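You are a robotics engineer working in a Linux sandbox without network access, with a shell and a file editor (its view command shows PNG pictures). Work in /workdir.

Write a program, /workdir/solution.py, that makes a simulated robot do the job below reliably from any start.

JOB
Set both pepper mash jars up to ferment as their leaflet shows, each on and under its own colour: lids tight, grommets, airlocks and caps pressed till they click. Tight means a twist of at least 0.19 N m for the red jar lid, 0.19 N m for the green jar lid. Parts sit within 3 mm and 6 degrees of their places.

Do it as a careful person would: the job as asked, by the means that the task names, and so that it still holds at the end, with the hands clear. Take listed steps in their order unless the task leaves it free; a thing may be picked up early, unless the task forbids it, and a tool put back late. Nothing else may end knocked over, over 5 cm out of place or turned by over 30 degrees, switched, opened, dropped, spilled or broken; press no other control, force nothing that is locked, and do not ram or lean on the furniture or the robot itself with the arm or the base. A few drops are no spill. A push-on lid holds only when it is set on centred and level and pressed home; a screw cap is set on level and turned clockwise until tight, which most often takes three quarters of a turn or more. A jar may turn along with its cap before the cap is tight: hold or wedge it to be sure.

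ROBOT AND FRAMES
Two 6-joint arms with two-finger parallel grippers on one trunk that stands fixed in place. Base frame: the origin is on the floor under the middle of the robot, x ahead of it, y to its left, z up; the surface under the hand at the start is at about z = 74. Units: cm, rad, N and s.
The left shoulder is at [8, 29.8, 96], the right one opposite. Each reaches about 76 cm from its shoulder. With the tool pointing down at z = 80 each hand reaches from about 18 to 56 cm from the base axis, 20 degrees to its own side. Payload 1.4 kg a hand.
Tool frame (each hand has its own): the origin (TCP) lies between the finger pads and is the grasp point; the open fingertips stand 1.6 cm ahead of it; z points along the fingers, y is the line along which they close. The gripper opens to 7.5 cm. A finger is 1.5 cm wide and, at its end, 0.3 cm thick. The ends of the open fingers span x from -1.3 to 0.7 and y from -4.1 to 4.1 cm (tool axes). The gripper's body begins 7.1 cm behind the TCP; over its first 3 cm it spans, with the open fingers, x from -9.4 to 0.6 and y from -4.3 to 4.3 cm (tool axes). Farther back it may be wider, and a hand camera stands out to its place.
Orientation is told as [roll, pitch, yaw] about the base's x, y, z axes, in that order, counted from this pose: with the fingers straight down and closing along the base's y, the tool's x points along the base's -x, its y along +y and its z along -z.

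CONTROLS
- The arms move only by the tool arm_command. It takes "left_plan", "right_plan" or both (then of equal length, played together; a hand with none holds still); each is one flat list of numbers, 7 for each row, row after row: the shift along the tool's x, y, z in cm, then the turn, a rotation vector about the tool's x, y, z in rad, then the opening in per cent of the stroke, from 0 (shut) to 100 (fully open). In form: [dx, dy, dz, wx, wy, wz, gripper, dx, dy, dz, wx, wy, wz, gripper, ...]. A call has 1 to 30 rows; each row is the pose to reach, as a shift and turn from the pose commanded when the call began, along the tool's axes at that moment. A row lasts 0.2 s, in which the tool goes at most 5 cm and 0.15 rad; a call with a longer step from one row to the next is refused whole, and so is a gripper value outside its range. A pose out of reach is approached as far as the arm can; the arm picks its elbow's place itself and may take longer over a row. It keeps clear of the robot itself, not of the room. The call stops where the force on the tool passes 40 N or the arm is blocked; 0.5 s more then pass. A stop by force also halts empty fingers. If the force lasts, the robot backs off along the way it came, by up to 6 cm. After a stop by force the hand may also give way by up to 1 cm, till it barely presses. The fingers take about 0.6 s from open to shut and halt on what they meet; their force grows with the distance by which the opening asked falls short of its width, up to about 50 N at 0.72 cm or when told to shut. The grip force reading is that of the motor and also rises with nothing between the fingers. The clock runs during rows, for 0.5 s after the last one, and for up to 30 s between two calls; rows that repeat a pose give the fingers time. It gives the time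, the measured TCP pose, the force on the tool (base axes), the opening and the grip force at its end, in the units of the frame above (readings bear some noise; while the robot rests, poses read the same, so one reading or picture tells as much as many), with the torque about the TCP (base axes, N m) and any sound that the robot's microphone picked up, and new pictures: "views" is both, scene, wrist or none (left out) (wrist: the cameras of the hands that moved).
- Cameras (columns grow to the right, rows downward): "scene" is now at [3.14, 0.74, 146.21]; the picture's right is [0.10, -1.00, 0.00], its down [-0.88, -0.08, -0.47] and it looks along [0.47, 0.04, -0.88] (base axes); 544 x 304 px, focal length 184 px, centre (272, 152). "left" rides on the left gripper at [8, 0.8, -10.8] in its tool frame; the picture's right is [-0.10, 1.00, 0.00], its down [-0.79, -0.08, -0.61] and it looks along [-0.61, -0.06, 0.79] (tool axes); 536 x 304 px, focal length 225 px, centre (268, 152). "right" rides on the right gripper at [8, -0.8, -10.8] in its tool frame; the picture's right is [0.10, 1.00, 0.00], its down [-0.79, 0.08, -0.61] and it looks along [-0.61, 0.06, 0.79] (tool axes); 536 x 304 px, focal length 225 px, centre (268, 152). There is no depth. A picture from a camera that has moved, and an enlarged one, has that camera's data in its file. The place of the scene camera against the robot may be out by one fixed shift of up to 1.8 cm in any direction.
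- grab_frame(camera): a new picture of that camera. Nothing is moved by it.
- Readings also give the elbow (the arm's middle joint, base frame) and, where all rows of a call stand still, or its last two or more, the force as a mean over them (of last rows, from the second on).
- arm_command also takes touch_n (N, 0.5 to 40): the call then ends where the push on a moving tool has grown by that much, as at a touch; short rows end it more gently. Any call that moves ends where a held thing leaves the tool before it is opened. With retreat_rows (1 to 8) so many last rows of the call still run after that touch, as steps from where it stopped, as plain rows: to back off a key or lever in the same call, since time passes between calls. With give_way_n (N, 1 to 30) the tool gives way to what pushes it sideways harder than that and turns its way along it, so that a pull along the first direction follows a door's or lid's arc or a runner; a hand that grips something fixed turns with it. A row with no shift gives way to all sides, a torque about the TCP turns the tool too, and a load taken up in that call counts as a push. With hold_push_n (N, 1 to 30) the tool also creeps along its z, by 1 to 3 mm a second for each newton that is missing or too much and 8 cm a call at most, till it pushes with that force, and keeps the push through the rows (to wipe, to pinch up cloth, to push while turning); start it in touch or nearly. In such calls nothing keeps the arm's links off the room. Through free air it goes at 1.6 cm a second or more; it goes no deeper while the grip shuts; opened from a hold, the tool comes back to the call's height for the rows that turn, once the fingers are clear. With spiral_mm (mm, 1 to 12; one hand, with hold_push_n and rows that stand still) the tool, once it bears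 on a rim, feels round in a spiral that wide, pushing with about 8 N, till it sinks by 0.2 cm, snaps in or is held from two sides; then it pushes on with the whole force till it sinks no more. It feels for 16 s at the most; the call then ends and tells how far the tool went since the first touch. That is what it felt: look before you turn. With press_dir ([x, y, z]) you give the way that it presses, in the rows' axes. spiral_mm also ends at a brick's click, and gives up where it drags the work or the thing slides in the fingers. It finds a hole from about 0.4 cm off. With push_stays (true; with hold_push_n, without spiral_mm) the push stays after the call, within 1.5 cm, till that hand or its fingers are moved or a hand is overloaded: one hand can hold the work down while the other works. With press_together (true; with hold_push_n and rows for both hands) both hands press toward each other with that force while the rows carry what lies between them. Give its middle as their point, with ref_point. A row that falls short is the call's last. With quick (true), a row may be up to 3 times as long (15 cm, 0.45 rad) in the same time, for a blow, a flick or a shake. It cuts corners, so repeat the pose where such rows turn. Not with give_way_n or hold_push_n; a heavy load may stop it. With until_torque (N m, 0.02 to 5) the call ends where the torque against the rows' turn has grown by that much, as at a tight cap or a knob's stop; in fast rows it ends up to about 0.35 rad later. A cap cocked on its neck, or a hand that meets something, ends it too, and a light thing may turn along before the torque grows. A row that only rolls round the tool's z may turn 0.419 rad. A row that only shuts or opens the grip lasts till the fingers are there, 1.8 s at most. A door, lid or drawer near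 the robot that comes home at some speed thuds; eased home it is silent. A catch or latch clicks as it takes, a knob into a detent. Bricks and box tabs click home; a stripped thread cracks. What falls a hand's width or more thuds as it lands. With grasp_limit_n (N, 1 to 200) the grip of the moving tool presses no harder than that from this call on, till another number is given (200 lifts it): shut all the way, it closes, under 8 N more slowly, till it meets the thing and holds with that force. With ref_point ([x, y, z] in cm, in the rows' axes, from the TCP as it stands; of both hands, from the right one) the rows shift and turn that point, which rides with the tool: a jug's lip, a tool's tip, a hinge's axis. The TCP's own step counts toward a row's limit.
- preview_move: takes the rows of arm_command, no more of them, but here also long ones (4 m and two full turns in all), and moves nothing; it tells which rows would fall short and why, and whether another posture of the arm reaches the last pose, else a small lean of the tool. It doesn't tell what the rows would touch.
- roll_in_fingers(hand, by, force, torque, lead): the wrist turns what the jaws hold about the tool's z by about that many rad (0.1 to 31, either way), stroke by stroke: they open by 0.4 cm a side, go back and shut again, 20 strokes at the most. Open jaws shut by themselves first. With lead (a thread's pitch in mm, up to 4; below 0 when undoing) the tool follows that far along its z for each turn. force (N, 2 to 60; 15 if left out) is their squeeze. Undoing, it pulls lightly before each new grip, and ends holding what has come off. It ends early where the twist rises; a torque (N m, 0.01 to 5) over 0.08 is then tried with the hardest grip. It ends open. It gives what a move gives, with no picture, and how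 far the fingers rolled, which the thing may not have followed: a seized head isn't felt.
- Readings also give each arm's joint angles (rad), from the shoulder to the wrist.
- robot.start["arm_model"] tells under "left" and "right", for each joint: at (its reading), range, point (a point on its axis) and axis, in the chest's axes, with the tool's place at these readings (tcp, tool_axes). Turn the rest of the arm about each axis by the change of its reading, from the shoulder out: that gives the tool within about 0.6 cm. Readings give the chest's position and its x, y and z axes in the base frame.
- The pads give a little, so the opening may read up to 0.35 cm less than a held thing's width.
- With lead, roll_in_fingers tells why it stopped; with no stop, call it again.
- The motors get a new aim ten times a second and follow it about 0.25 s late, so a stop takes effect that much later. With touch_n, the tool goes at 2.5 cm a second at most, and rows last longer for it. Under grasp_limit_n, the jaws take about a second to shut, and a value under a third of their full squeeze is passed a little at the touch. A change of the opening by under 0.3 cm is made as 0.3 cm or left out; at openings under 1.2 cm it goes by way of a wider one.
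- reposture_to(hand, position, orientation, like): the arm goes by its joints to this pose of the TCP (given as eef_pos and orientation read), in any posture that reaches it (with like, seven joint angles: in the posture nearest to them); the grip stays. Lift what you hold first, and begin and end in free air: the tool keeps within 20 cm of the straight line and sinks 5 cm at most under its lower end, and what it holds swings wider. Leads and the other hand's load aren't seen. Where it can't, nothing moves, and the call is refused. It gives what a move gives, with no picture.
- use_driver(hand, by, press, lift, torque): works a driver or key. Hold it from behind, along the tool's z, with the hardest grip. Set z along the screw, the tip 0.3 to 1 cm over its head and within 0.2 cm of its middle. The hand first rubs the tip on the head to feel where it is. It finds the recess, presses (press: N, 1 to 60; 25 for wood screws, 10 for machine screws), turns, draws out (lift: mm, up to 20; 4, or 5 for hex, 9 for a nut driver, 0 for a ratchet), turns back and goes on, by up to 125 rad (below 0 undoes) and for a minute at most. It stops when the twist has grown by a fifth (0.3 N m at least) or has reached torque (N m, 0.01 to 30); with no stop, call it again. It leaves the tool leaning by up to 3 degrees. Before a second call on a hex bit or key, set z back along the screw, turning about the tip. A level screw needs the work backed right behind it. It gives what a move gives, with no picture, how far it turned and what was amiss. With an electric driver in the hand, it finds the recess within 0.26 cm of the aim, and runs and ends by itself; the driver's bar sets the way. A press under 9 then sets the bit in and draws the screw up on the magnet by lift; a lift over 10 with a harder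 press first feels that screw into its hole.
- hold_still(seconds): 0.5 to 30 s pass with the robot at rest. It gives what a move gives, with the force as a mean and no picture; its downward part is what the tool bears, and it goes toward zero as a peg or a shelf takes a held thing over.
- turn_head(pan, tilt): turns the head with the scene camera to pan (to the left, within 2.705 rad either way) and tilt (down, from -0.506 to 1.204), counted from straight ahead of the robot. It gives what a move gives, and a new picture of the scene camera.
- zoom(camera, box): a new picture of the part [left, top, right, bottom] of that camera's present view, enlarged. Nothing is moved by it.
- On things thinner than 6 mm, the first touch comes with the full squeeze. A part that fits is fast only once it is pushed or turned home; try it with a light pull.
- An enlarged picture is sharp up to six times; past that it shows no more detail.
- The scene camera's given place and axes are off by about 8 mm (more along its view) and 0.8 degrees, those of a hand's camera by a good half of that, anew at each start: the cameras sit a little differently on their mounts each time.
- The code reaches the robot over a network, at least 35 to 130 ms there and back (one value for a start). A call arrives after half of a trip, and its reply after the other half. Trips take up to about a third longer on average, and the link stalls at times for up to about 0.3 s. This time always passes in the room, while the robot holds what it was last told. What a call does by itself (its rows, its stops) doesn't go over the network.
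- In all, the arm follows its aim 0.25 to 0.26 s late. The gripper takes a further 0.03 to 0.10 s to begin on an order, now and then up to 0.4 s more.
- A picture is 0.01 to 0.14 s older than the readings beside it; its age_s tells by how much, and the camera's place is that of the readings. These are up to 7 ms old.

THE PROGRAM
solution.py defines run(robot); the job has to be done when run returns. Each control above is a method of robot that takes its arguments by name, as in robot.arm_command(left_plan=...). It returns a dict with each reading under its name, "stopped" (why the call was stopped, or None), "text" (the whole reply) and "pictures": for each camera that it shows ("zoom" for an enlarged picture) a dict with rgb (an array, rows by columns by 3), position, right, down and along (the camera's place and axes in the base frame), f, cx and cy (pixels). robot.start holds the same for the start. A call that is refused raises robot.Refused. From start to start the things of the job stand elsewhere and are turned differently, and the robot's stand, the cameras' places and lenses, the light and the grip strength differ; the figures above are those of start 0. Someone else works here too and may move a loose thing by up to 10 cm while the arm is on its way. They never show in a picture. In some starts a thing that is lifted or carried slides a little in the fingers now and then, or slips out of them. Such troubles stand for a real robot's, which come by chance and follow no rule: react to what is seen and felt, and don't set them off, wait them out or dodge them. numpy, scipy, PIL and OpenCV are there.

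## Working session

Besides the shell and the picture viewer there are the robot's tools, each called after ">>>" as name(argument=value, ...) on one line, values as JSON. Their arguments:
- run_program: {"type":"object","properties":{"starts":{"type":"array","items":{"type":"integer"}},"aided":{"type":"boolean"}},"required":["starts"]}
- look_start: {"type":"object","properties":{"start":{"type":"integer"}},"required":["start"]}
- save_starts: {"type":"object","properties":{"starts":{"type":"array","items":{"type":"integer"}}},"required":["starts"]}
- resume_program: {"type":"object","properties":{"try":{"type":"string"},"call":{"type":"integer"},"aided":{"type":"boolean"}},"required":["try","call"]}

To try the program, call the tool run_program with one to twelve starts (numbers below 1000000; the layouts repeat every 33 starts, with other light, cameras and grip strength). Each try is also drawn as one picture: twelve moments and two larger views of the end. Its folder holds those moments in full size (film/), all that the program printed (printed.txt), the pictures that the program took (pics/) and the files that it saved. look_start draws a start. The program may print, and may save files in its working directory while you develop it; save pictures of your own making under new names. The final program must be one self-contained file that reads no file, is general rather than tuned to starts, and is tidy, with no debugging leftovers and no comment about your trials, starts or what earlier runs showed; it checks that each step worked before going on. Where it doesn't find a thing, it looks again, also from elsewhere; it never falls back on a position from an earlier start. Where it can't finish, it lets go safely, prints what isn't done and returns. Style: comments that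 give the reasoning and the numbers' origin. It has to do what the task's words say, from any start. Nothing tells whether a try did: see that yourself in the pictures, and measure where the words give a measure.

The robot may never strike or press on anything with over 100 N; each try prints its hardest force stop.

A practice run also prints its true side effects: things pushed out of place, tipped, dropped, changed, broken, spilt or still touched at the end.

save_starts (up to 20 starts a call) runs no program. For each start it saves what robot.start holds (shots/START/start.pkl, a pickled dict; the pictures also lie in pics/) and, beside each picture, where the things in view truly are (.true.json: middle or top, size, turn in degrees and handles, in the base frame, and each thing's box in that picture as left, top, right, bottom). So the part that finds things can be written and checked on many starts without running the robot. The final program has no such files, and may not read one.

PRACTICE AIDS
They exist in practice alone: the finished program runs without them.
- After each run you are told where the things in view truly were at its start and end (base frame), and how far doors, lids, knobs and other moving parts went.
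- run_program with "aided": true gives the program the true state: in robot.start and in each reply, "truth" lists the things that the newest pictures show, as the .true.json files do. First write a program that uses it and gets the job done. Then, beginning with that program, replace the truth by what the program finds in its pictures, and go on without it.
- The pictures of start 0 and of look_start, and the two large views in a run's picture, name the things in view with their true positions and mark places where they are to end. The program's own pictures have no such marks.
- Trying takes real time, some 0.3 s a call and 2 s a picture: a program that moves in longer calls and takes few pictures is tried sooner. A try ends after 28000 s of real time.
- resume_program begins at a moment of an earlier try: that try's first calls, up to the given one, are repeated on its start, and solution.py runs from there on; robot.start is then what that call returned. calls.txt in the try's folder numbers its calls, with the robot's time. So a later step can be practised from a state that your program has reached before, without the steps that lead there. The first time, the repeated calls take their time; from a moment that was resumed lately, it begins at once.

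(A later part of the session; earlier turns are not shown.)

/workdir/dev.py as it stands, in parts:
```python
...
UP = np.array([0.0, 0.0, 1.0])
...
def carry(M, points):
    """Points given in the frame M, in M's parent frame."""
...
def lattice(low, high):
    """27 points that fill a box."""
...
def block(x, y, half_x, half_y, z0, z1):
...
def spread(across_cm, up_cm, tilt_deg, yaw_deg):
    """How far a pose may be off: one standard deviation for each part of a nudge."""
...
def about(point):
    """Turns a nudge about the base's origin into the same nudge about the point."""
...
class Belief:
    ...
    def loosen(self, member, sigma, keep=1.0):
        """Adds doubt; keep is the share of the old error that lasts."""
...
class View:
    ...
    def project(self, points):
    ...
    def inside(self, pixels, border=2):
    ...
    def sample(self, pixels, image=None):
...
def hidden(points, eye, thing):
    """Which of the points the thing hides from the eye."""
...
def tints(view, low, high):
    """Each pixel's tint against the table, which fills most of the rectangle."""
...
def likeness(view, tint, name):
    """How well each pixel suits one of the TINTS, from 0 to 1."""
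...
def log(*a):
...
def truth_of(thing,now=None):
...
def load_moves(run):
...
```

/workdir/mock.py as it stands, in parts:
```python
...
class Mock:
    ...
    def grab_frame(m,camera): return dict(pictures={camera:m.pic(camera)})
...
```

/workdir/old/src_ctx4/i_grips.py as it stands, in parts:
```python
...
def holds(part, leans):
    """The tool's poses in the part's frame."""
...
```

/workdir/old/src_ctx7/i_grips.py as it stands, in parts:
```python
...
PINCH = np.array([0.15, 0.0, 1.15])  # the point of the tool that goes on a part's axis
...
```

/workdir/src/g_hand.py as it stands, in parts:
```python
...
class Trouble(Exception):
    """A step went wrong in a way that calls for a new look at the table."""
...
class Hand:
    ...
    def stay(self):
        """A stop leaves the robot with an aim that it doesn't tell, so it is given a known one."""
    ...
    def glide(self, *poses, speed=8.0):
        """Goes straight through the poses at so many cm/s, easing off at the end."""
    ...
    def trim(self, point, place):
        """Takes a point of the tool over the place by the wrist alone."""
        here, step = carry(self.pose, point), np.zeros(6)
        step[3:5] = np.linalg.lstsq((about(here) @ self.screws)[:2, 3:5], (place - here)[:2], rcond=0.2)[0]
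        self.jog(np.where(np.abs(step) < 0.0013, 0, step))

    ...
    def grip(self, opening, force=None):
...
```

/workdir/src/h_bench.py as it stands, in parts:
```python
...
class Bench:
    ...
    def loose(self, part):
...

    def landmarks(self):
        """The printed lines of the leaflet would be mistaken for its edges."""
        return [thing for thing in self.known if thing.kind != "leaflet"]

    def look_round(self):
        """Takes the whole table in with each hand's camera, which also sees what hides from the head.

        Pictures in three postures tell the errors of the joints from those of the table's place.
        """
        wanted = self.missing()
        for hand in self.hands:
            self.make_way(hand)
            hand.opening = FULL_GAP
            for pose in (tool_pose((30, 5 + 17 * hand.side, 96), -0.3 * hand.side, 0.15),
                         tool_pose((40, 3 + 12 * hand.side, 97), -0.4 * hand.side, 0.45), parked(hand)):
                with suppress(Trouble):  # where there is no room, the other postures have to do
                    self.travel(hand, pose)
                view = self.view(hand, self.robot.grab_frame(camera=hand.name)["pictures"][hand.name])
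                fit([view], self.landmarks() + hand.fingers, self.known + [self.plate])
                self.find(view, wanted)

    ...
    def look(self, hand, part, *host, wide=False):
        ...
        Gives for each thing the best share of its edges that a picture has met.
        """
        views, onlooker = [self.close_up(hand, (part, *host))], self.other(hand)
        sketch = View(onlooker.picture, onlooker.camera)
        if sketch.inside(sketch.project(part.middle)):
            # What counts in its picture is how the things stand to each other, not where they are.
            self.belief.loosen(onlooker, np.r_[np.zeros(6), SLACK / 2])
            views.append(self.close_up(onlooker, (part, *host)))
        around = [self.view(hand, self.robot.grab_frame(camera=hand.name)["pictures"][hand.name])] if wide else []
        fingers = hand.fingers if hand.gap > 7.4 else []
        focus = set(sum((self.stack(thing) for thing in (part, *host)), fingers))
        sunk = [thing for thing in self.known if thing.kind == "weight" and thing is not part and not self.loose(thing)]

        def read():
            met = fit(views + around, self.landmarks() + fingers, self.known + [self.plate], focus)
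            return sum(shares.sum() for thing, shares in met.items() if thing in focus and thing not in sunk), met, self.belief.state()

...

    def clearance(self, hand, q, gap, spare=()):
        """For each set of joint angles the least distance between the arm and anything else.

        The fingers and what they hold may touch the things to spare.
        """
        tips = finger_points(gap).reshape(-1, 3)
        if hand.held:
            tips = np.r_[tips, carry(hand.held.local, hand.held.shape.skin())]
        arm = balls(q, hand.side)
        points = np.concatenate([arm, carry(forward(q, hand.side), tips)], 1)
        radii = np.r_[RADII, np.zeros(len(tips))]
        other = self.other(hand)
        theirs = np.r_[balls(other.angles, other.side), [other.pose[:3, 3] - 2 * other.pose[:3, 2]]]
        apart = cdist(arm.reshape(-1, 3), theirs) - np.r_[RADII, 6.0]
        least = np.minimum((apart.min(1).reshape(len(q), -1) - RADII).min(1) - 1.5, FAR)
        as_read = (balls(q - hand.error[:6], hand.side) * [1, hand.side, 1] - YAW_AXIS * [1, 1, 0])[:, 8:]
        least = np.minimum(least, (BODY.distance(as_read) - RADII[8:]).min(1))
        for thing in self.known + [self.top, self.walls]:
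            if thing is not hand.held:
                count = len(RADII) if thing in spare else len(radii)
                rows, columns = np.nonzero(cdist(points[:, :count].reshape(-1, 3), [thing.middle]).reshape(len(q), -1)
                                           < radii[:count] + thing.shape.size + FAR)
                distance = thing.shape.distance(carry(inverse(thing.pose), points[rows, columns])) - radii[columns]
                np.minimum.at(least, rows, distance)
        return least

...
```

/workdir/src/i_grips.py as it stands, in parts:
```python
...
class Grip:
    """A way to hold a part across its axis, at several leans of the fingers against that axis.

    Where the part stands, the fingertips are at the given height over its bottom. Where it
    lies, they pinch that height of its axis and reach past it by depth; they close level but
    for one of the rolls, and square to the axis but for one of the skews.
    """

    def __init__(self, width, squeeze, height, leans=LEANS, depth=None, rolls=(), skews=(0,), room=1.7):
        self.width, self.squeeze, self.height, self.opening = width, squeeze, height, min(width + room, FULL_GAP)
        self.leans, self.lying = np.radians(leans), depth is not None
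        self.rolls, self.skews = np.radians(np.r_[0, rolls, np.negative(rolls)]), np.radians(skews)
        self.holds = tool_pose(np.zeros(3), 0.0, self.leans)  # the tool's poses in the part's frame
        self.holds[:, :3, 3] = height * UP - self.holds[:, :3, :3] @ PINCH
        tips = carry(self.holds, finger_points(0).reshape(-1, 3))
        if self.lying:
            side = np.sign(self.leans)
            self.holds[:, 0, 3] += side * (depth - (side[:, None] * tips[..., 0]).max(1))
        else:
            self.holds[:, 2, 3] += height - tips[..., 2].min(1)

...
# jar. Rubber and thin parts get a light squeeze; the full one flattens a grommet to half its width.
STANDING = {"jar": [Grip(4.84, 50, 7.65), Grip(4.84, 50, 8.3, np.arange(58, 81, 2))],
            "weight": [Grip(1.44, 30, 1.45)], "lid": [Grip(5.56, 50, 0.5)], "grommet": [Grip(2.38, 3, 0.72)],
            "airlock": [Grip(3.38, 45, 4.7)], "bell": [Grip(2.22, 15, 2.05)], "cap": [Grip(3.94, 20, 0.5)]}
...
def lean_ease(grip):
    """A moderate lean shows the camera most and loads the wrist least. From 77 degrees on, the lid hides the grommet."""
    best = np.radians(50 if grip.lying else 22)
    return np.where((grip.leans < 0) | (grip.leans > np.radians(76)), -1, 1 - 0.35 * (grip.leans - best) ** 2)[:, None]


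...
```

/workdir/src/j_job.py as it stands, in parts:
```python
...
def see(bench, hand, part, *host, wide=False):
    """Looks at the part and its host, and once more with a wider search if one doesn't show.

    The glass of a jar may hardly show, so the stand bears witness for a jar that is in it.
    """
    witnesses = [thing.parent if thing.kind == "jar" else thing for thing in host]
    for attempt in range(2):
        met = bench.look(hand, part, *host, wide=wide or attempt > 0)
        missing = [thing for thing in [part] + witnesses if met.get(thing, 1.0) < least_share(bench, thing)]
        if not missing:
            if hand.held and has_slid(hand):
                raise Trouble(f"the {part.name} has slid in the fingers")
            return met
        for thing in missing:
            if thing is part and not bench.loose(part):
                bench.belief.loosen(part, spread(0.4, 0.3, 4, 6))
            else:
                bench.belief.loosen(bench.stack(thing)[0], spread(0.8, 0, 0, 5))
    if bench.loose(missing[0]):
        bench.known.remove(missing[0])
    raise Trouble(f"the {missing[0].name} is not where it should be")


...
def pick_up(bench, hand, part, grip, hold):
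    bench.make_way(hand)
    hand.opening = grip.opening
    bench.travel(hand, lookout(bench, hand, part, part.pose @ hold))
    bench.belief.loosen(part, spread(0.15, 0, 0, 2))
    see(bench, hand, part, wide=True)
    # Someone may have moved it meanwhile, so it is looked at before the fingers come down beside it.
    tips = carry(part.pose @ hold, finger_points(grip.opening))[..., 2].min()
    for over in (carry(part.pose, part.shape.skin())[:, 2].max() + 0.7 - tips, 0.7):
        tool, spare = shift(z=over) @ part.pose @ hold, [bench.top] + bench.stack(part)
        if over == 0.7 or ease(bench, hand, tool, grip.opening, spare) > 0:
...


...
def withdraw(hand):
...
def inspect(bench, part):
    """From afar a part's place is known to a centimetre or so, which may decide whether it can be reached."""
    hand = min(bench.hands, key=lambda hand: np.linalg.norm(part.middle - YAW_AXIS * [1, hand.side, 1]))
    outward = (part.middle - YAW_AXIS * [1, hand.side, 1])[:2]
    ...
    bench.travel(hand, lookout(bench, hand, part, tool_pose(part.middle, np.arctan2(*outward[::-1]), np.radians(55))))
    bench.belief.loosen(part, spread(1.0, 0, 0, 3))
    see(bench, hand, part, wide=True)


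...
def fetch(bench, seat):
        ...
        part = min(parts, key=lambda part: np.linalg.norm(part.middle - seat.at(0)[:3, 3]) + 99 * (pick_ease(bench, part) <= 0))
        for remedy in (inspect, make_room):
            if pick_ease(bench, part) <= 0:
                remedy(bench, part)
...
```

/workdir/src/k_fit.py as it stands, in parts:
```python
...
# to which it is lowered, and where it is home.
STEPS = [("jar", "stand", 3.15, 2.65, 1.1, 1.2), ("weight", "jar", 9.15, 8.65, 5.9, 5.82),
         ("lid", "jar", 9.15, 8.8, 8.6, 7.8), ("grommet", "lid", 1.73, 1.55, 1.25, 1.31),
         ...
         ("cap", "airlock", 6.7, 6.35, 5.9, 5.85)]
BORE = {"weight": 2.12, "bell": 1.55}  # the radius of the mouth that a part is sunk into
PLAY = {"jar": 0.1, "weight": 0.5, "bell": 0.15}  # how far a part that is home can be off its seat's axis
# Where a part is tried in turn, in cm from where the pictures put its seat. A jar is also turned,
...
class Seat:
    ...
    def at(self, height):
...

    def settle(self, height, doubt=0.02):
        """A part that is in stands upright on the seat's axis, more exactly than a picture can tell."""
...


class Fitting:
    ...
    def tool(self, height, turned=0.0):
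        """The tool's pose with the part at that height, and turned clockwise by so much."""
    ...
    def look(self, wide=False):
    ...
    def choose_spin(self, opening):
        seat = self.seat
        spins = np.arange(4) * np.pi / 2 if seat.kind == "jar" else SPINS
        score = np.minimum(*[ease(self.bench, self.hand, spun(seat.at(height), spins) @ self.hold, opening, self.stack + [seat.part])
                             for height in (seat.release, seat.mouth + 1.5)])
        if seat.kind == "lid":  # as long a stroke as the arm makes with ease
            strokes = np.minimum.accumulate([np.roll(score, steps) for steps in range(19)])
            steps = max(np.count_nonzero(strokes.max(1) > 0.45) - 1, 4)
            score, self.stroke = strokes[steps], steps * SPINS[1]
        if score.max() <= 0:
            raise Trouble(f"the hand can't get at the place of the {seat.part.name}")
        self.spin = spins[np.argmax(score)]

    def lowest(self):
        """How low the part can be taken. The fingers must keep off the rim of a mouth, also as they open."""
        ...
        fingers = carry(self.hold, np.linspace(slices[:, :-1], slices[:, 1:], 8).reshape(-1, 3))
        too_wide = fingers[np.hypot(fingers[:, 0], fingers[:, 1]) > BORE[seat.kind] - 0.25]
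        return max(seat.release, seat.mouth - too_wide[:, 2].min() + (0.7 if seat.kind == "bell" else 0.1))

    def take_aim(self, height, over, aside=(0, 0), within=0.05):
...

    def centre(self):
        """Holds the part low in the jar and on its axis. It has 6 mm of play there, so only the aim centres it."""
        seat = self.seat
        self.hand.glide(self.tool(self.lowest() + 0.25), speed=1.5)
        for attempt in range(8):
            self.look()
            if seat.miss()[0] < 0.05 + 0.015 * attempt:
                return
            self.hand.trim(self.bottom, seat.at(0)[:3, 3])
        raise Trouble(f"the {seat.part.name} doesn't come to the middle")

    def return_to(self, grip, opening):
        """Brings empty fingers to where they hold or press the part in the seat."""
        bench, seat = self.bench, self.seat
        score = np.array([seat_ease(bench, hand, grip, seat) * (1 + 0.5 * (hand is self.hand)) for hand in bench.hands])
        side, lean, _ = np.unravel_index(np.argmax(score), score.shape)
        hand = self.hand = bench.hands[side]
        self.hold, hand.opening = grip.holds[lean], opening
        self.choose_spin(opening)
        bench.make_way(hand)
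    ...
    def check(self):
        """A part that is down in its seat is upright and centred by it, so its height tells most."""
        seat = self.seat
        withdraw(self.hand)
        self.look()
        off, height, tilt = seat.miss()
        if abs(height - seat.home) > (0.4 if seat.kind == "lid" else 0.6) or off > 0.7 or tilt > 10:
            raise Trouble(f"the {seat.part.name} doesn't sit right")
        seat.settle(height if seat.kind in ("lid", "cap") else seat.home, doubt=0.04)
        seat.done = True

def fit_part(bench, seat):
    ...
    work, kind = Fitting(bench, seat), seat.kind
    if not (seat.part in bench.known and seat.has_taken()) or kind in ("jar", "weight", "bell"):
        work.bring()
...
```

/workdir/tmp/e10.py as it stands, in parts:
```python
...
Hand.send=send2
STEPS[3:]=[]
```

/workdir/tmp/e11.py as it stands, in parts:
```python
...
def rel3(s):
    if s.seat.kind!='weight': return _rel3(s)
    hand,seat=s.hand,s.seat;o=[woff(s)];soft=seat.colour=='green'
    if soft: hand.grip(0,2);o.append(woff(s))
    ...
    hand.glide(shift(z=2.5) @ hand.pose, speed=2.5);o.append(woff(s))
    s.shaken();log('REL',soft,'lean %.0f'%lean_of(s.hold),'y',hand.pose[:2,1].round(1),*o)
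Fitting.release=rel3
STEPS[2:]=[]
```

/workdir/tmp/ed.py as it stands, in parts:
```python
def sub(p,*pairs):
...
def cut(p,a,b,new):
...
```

View /workdir/tmp/a.png

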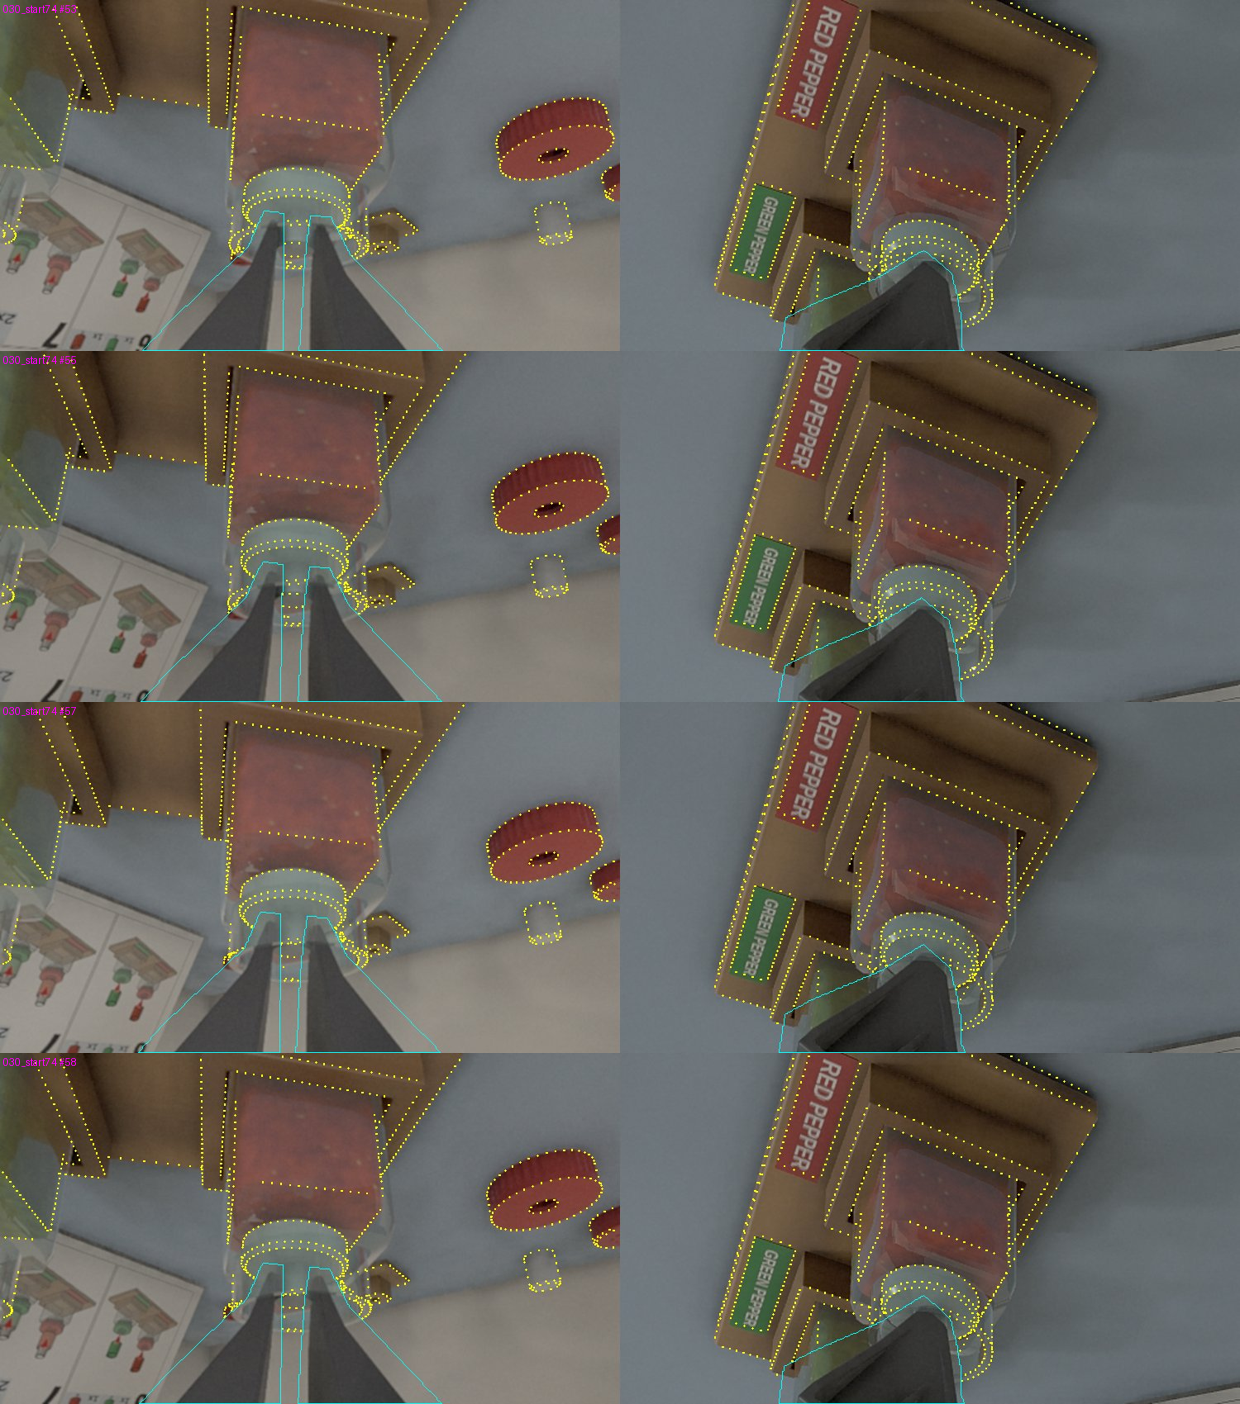

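```bash
cd /workdir && cat > tmp/a.py <<'E'
from dev import *
import glob
R=[]
for d in sorted(glob.glob('runs/030_start*')+glob.glob('runs/029_start*')):
  for m in load_moves(d[5:]):
    if 'trim' in m['who']:
        want=m['aims'][-1]-m['r0'];got=m['read']-m['r0'];R.append((want,got))
        if '030_start74' in d: print(m['t'],m['n'],(1e3*want).round(1),(1e3*got).round(1),m['read'])
R=1e3*np.array(R)
for j in (3,4):
    for lo,hi in ((0,.1),(1,3),(3,5),(5,8),(8,30)):
        k=(abs(R[:,0,j])>=lo)&(abs(R[:,0,j])<hi);s=np.sign(R[k,0,j]+1e-9)
        print(j,lo,hi,k.sum(),'want %.1f got %.1f sd %.1f'%((s*R[k,0,j]).mean(),(s*R[k,1,j]).mean(),(s*(R[k,1,j]-R[k,0,j])).std()))
print(R[:,1].std(0))
E
./py tmp/a.py
```

```text
221.1 51 [ 0.   0.   0.  -3.9 -7.6  0. ] [ -5.1  -0.3   3.   -4.9 -14.   -1. ] [0.79 0.87 1.15 0.47 1.52 0.02]
223.2 52 [ 0.   0.   0.  -2.3  3.3  0. ] [-2.1  0.2  1.8 -2.3  3.1 -0. ] [0.79 0.87 1.15 0.47 1.52 0.02]
225.2 53 [ 0.   0.   0.   0.  -5.9  0. ] [-1.8 -0.2 -0.   0.1 -5.1  0. ] [0.79 0.87 1.15 0.47 1.51 0.02]
227.3 54 [ 0.   0.   0.  -1.4 -5.4  0. ] [-2.   0.5  7.1 -5.1 -5.  -0. ] [0.78 0.87 1.16 0.46 1.51 0.02]
229.5 55 [ 0.   0.   0.  -5.8 -6.2  0. ] [ -3.7   0.1  11.4 -15.6 -10.8  -2.1] [0.78 0.87 1.17 0.45 1.5  0.01]
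231.6 56 [ 0.   0.   0.  -4.8 -7.5  0. ] [ -4.8  -0.5   3.8  -7.  -14.1  -2. ] [0.78 0.87 1.17 0.44 1.49 0.01]
233.6 57 [ 0.   0.   0.  -2.8 -7.5  0. ] [ -5.1   0.2   2.2  -3.9 -15.3   0.1] [0.77 0.87 1.17 0.44 1.47 0.01]
235.6 58 [ 0.   0.   0.   0.  -8.2  0. ] [ -1.9  -0.2   7.3 -11.7 -12.8  -0.1] [0.77 0.87 1.18 0.43 1.46 0.01]
416.9 105 [ 0.   0.   0.  -4.  -2.4  0. ] [-1.4  0.8  1.7  1.3 -4.2  0.1] [0.53 0.9  1.06 0.68 1.63 0.  ]
418.8 106 [ 0.  0.  0. -7.  0.  0.] [ 0.3 -0.1 -0.6 -2.5 -0.1  0. ] [0.53 0.9  1.06 0.68 1.63 0.  ]
420.6 107 [ 0.   0.   0.  -4.4  0.   0. ] [-3.2 -0.1  1.3 -7.7  0.  -0. ] [0.53 0.9  1.06 0.67 1.63 0.  ]
3 0 0.1 4 want 0.0 got -2.2 sd 5.5
3 1 3 7 want 2.0 got 2.7 sd 1.7
3 3 5 28 want 4.0 got 3.5 sd 3.7
3 5 8 48 want 6.5 got 5.1 sd 4.5
3 8 30 32 want 9.5 got 7.4 sd 3.6
4 0 0.1 63 want 0.0 got 0.2 sd 1.0
4 1 3 35 want 2.0 got 2.4 sd 1.8
4 3 5 10 want 3.7 got 4.1 sd 1.9
4 5 8 10 want 6.3 got 8.9 sd 3.6
4 8 30 1 want 8.2 got 12.8 sd 0.0
[1.46 0.69 2.69 4.74 3.81 0.65]
```

```bash
cd /workdir && cat > tmp/a.py <<'E'
from dev import *
import glob
R=[]
for d in sorted(glob.glob('runs/030_start*')+glob.glob('runs/029_start*')):
  prev=None
  for m in load_moves(d[5:]):
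    if 'jog' in m['who'] and prev and 'jog' in prev['who'] and 'sink' not in m['who'] and m['held'] not in('jar',):
        want=m['aims'][-1]-m['r0'];got=m['read']-m['r0']
        if abs(want[0])<1e-4: R.append((m['side'],m['r0'][0],1e3*got[0],1e3*want[4],1e3*(m['a0']-m['r0'])[0],int(d[-2:]),1e3*got[2],1e3*want[2],1e3*want[3],1e3*want[1]))
    prev=m
R=np.array(R);print(len(R))
for s in (1,-1):
    for lo in np.arange(-1.2,1.2,.3):
        k=(R[:,0]==s)&(R[:,1]>lo)&(R[:,1]<lo+.3)
        if k.sum(): print(s,round(lo,1),k.sum(),'%.2f sd %.2f'%(R[k,2].mean(),R[k,2].std()),(abs(R[k,2])>1.5).mean().round(2))
k=abs(R[:,2])>1.5;print(R[k].round(1)[:40])
E
./py tmp/a.py
```

```text
653
1 -0.6 4 -1.56 sd 1.37 0.5
1 -0.3 23 0.48 sd 1.86 0.57
1 0.0 65 0.14 sd 1.26 0.25
1 0.3 309 0.02 sd 1.02 0.17
1 0.6 47 -0.07 sd 1.18 0.19
1 0.9 14 -0.04 sd 1.16 0.21
-1 0.0 14 -0.26 sd 2.07 0.71
-1 0.3 101 0.30 sd 1.18 0.27
-1 0.6 67 -0.19 sd 1.61 0.33
-1 0.9 9 -0.29 sd 1.71 0.44
[[  1.    0.4   1.8   2.6  -1.2  36.    5.9   0.    0.   -6.8]
 [ -1.    0.7  -2.3   1.3   3.4  36.    0.2   0.   -7.3   0. ]
 [ -1.    0.3  -1.8  -3.8   1.6  36.    1.4   0.   -7.8   0. ]
 [ -1.    0.7  -2.7 -21.4   3.2  36.    0.1   0.  -22.2   0. ]
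 [  1.    0.9   1.6   0.    0.1  37.   -5.5   0.    8.    0. ]
 [  1.    0.6   2.1   4.6   1.3  37.    0.    0.    0.    0. ]
 [  1.    0.6  -1.5   1.7  -0.5  37.    0.    0.   -6.2   0. ]
 [ -1.    0.3   1.8   2.9   4.2  37.   -0.3   0.   -3.1   0. ]
 [  1.   -0.1   3.2   3.5  -0.9  37.    0.2   0.    8.7   0. ]
 [  1.    0.6  -1.8   2.3   0.8  38.    1.9   0.   -6.3   0. ]
 [  1.    0.4   2.4   0.   -0.6  38.    0.3   0.   -5.    0. ]
 [  1.    0.6   3.2  -1.5  -0.2  38.   -1.2   0.   -5.1   0. ]
 [  1.    0.6  -1.9   0.    0.2  38.   -0.4   0.   -5.7   0. ]
 [ -1.    0.8  -1.6   1.3   1.   39.    0.3   0.   -9.   -5.5]
 [ -1.    0.8   2.7   0.    0.   39.    1.7   0.   -3.2  -6.6]
 [ -1.    0.8  -1.5   0.    0.   39.    5.4   0.   -6.4   0. ]
 [ -1.    0.8   2.2   0.   -0.6  39.    3.2   0.   -5.3   0. ]
 [ -1.    1.   -2.3   0.    0.3  39.    0.1   0.   -6.2   0. ]
 [ -1.    0.6   2.1   0.    0.8  39.   -2.    0.   -9.1  -6.4]
 [ -1.    0.4  -2.1  -1.9  -0.3  39.    0.1   0.   -9.6   0. ]
 [ -1.    0.6   1.5  -4.5  -3.2  39.    3.8   0.   -1.9   0. ]
 [ -1.    0.6   1.8  -2.   -1.1  39.   -0.1   0.   -1.8   0. ]
 [ -1.    0.3   1.7   1.9  -3.1  39.    0.1   0.   -9.    0. ]
 [  1.   -0.   -2.2   2.5  -1.7  39.   -0.1   0.   -4.2   0. ]
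 [  1.   -0.    2.    3.    2.2  39.    0.    0.   -4.    0. ]
 [  1.    0.7   1.6   0.   -0.1  39.    3.2   0.   -7.6   0. ]
 [  1.    0.4   2.2   2.1   2.3  41.    0.4   0.   -5.    0. ]
 [ -1.    0.7   2.1   1.3  -1.4  41.    0.4   0.   -3.7   0. ]
 [ -1.    0.6   1.9   1.9   0.6  41.    1.3   0.   -4.2   0. ]
 [  1.    0.4  -1.9   0.    0.3  41.   -0.1   0.   -4.6   0. ]
 [  1.    0.4  -2.9   0.    1.5  41.    0.9   0.   -6.9   0. ]
 [ -1.    0.2   2.7  -4.7  -3.   42.    0.    0.   -6.3   0. ]
 [ -1.    0.6   1.5   1.3   0.2  42.   -0.    0.   -5.4   0. ]
 [ -1.    0.6  -1.9   1.7  -0.3  42.    0.    0.   -4.5   0. ]
 [ -1.    0.4   2.   -1.8  -1.   42.   -1.6   0.  -12.    0. ]
 [ -1.    0.4   1.7  -1.3  -1.   42.  -13.7 -22.3   7.8   0. ]
 [  1.    0.6  -2.4   5.3  -0.6  42.   27.1  21.2 -14.2 -10.9]
 [  1.    1.1   1.7   0.   -0.7  42.    9.9  23.  -13.3   0. ]
 [  1.    0.5   2.5  -4.7  -2.3  42.   -1.1   0.   -7.4   0. ]
 [ -1.    0.4   1.6  -2.4  -1.6  42.    0.4   0.   -7.5   0. ]]
```

```bash
cd /workdir && cat > tmp/x.py <<'E'
from ed import *
sub('src/i_grips.py',
('''    but for one of the rolls, and square to the axis but for one of the skews.
''' if 0 else '''    for one of the rolls, and square to the axis but for one of the skews.
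''','''    for one of the rolls, and square to the axis but for one of the skews.
    A grip may stop short of the axis, and a fussy one is loath to lean far.
'''),
('''rolls=(), skews=(0,), room=1.7):''','''rolls=(), skews=(0,), room=1.7, short=0.0, fussy=0.4):'''),
('''        self.leans, self.lying = np.radians(leans), depth is not None
''','''        self.leans, self.lying, self.fussy = np.radians(leans), depth is not None, fussy
'''),
('''= height * UP - self.holds[:, :3, :3] @ PINCH''','''= (-short, 0, height) - self.holds[:, :3, :3] @ PINCH'''),
('''STANDING = {"jar": [Grip(4.84, 50, 7.65), Grip(4.84, 50, 8.3, np.arange(58, 81, 2))],
            "weight": [Grip(1.44, 30, 1.45)], ''','''STANDING = {"jar": [Grip(4.84, 50, 7.65)] + [Grip(4.84, 50, 8.2, np.arange(58, 81, 2), short=short) for short in (0.2, 1.0)],
            "weight": [Grip(1.44, 30, 1.45, fussy=4)], '''),
('''-1, 1 - 0.35 * (grip.leans - best) ** 2)''','''-1, np.exp(-grip.fussy * (grip.leans - best) ** 2))'''))
sub('src/g_hand.py',
('''        """Takes a point of the tool over the place by the wrist alone."""
        here, step = carry(self.pose, point), np.zeros(6)
        step[3:5] = np.linalg.lstsq((about(here) @ self.screws)[:2, 3:5], (place - here)[:2], rcond=0.2)[0]
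''','''        """Takes a point of the tool to the place by the wrist, and by the shoulder if the height calls for it."""
        here, step = carry(self.pose, point), np.zeros(6)
        miss, slopes = place - here, (about(here) @ self.screws)[:3]
        step[3:5] = np.linalg.lstsq(slopes[:2, 3:5], miss[:2], rcond=0.2)[0]
        if abs(miss[2] - slopes[2] @ step) > 0.12:
            step[[1, 3, 4]] = np.linalg.lstsq(slopes[:, [1, 3, 4]], miss, rcond=0.05)[0]
'''))
sub('src/h_bench.py',
('''    def clearance(self, hand, q, gap, spare=()):''','''    def shows_mash(self, hand, jar):
        """Other edges may pass for the faint ones of glass, so a jar's place must also have the tint of its mash."""
        view = self.snapshot(hand)
        points = carry(jar.pose, lattice(*block(0, 0, 1.8, 1.8, 1.5, 5.0)))
        pixels = view.project(points)[None]
        shown = view.inside(pixels) & (view.sample(pixels, view.covered) == 0)
        shown &= ~np.any([hidden(points, view.eye, other) for other in self.known + [self.plate] if other is not jar], 0)
        unlike = view.sample(pixels, likeness(view, tints(view, *self.extent), jar.name)) < 0.15
        return np.count_nonzero(shown & unlike) < 6

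    def clearance(self, hand, q, gap, spare=()):'''),
('''    def landmarks(self):''','''    def snapshot(self, hand):
        return self.view(hand, self.robot.grab_frame(camera=hand.name)["pictures"][hand.name])

    def landmarks(self):'''),
('''                view = self.view(hand, self.robot.grab_frame(camera=hand.name)["pictures"][hand.name])
''','''                view = self.snapshot(hand)
'''),
('''[self.view(hand, self.robot.grab_frame(camera=hand.name)["pictures"][hand.name])] if wide''','''[self.snapshot(hand)] if wide'''))
sub('src/j_job.py',
('''        if not missing:
''','''        if part.kind == "jar" and bench.loose(part) and not bench.shows_mash(hand, part):
            missing = [part]
        if not missing:
'''),
('''    """From afar a part's place is known to a centimetre or so, which may decide whether it can be reached."""
''','''    """Looks at the part from near by, and gives the hand that does so."""
'''),
('''    bench.belief.loosen(part, spread(1.0, 0, 0, 3))
    see(bench, hand, part, wide=True)
''','''    bench.belief.loosen(part, spread(0.5, 0, 0, 3))
    see(bench, hand, part, wide=True)
    return hand
'''),
('''        for remedy in (inspect, make_room):
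''','''        for remedy in (inspect, make_room):  # from afar, its place is known to a centimetre only
'''))
sub('src/k_fit.py',
('("weight", "jar", 9.15, 8.65, 5.9, 5.82)','("weight", "jar", 9.15, 8.65, 6.1, 5.9)'),
('''BORE = {"weight": 2.12, "bell": 1.55}  # the radius of the mouth that a part is sunk into
''','''# For parts that are sunk into a mouth: how far from its axis the outline of the opened fingers
# may be, and how far over its rim the rest of them is to stay.
BORE = {"weight": (2.2, 0.0), "bell": (1.3, 0.7)}
'''),
('''        too_wide = fingers[np.hypot(fingers[:, 0], fingers[:, 1]) > BORE[seat.kind] - 0.25]
        return max(seat.release, seat.mouth - too_wide[:, 2].min() + (0.7 if seat.kind == "bell" else 0.1))
''','''        radius, over = BORE[seat.kind]
        return max(seat.release, seat.mouth + over - fingers[np.hypot(*fingers[:, :2].T) > radius, 2].min())
'''),
('''    def settle(self, height, doubt=0.02):''','''    def is_home(self):
        """A part that is down in its seat is upright and centred by it, so its height tells most."""
        off, height, tilt = self.miss()
        return abs(height - self.home) < (0.4 if self.kind == "lid" else 0.6) and off < 0.7 and tilt < 10

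    def settle(self, height, doubt=0.02):'''),
('''        """A part that is down in its seat is upright and centred by it, so its height tells most."""
        seat = self.seat
        withdraw(self.hand)
        self.look()
        off, height, tilt = seat.miss()
        if abs(height - seat.home) > (0.4 if seat.kind == "lid" else 0.6) or off > 0.7 or tilt > 10:
            raise Trouble(f"the {seat.part.name} doesn't sit right")
        seat.settle(height if seat.kind in ("lid", "cap") else seat.home, doubt=0.04)
''','''        seat = self.seat
        if self.hand:
            withdraw(self.hand)
            self.look()
        else:
            inspect(self.bench, seat.part)
        if not seat.is_home():
            raise Trouble(f"the {seat.part.name} doesn't sit right")
        seat.settle(seat.miss()[1] if seat.kind in ("lid", "cap") else seat.home, doubt=0.04)
'''),
('''or kind in ("jar", "weight", "bell"):''','''or (kind in PLAY and not seat.is_home()):'''))
cut('src/k_fit.py','    def centre(self):','    def return_to','''    def centre(self):
        """Holds the weight low in the jar and on its axis. It has 6 mm of play there, so only the aim
        centres it, and a fall of more than 5 mm bounces it aside by up to 3 mm."""
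        hand, seat = self.hand, self.seat
        for attempt in range(12):
            if attempt % 4:
                hand.trim(self.bottom, seat.at(self.lowest())[:3, 3])
            else:
                hand.glide(self.tool(self.lowest() + 0.15), speed=1.5)
            self.look()
            off, height, _ = seat.miss()
            if off < 0.06 + 0.01 * attempt and height < self.lowest() + 0.12 + 0.02 * attempt:
                return
            if attempt % 4 == 3:  # it may be rubbing on the glass, so it comes down anew
                hand.glide(self.tool(height + 0.7), speed=1.5)
        hand.glide(self.tool(seat.mouth + 0.6), speed=1.5)
        raise Trouble(f"the {seat.part.name} doesn't come to the middle")

''')
sub('src/j_job.py',('''    """Looks at the part from near by, and gives the hand that does so."""''','''    """Looks at the part from near by."""'''),('''    see(bench, hand, part, wide=True)
    return hand
''','''    see(bench, hand, part, wide=True)
'''))
sub('tmp/e11.py',("soft=seat.colour=='green'","soft=False"),("log('REL',soft,","log('REL','low %.2f est %.2f'%(low,zz),"),("hand,seat=s.hand,s.seat;","hand,seat=s.hand,s.seat;low=s.lowest();zz=seat.miss()[1];"),("STEPS[2:]=[]",'''STEPS[3:]=[]
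def shows(s,hand,jar):
    r=_sm(s,hand,jar)
    if not r: log('    NO MASH #%d'%NV[0],jar.middle,truth_of(jar) and truth_of(jar)['centre'])
    return r
_sm=Bench.shows_mash;Bench.shows_mash=shows'''))
E
./py tmp/x.py; sh mk.sh; cat tmp/e9.py tmp/e11.py tmp/e10.py > tmp/e_.py; sh ex.sh tmp/e_.py; ./py mock.py 2 2>&1 | tail -3
```

```text
Not done: the lid of the red jar
Not done: the lid of the green jar
sim 361 s, 249 pictures, real 55 s
```

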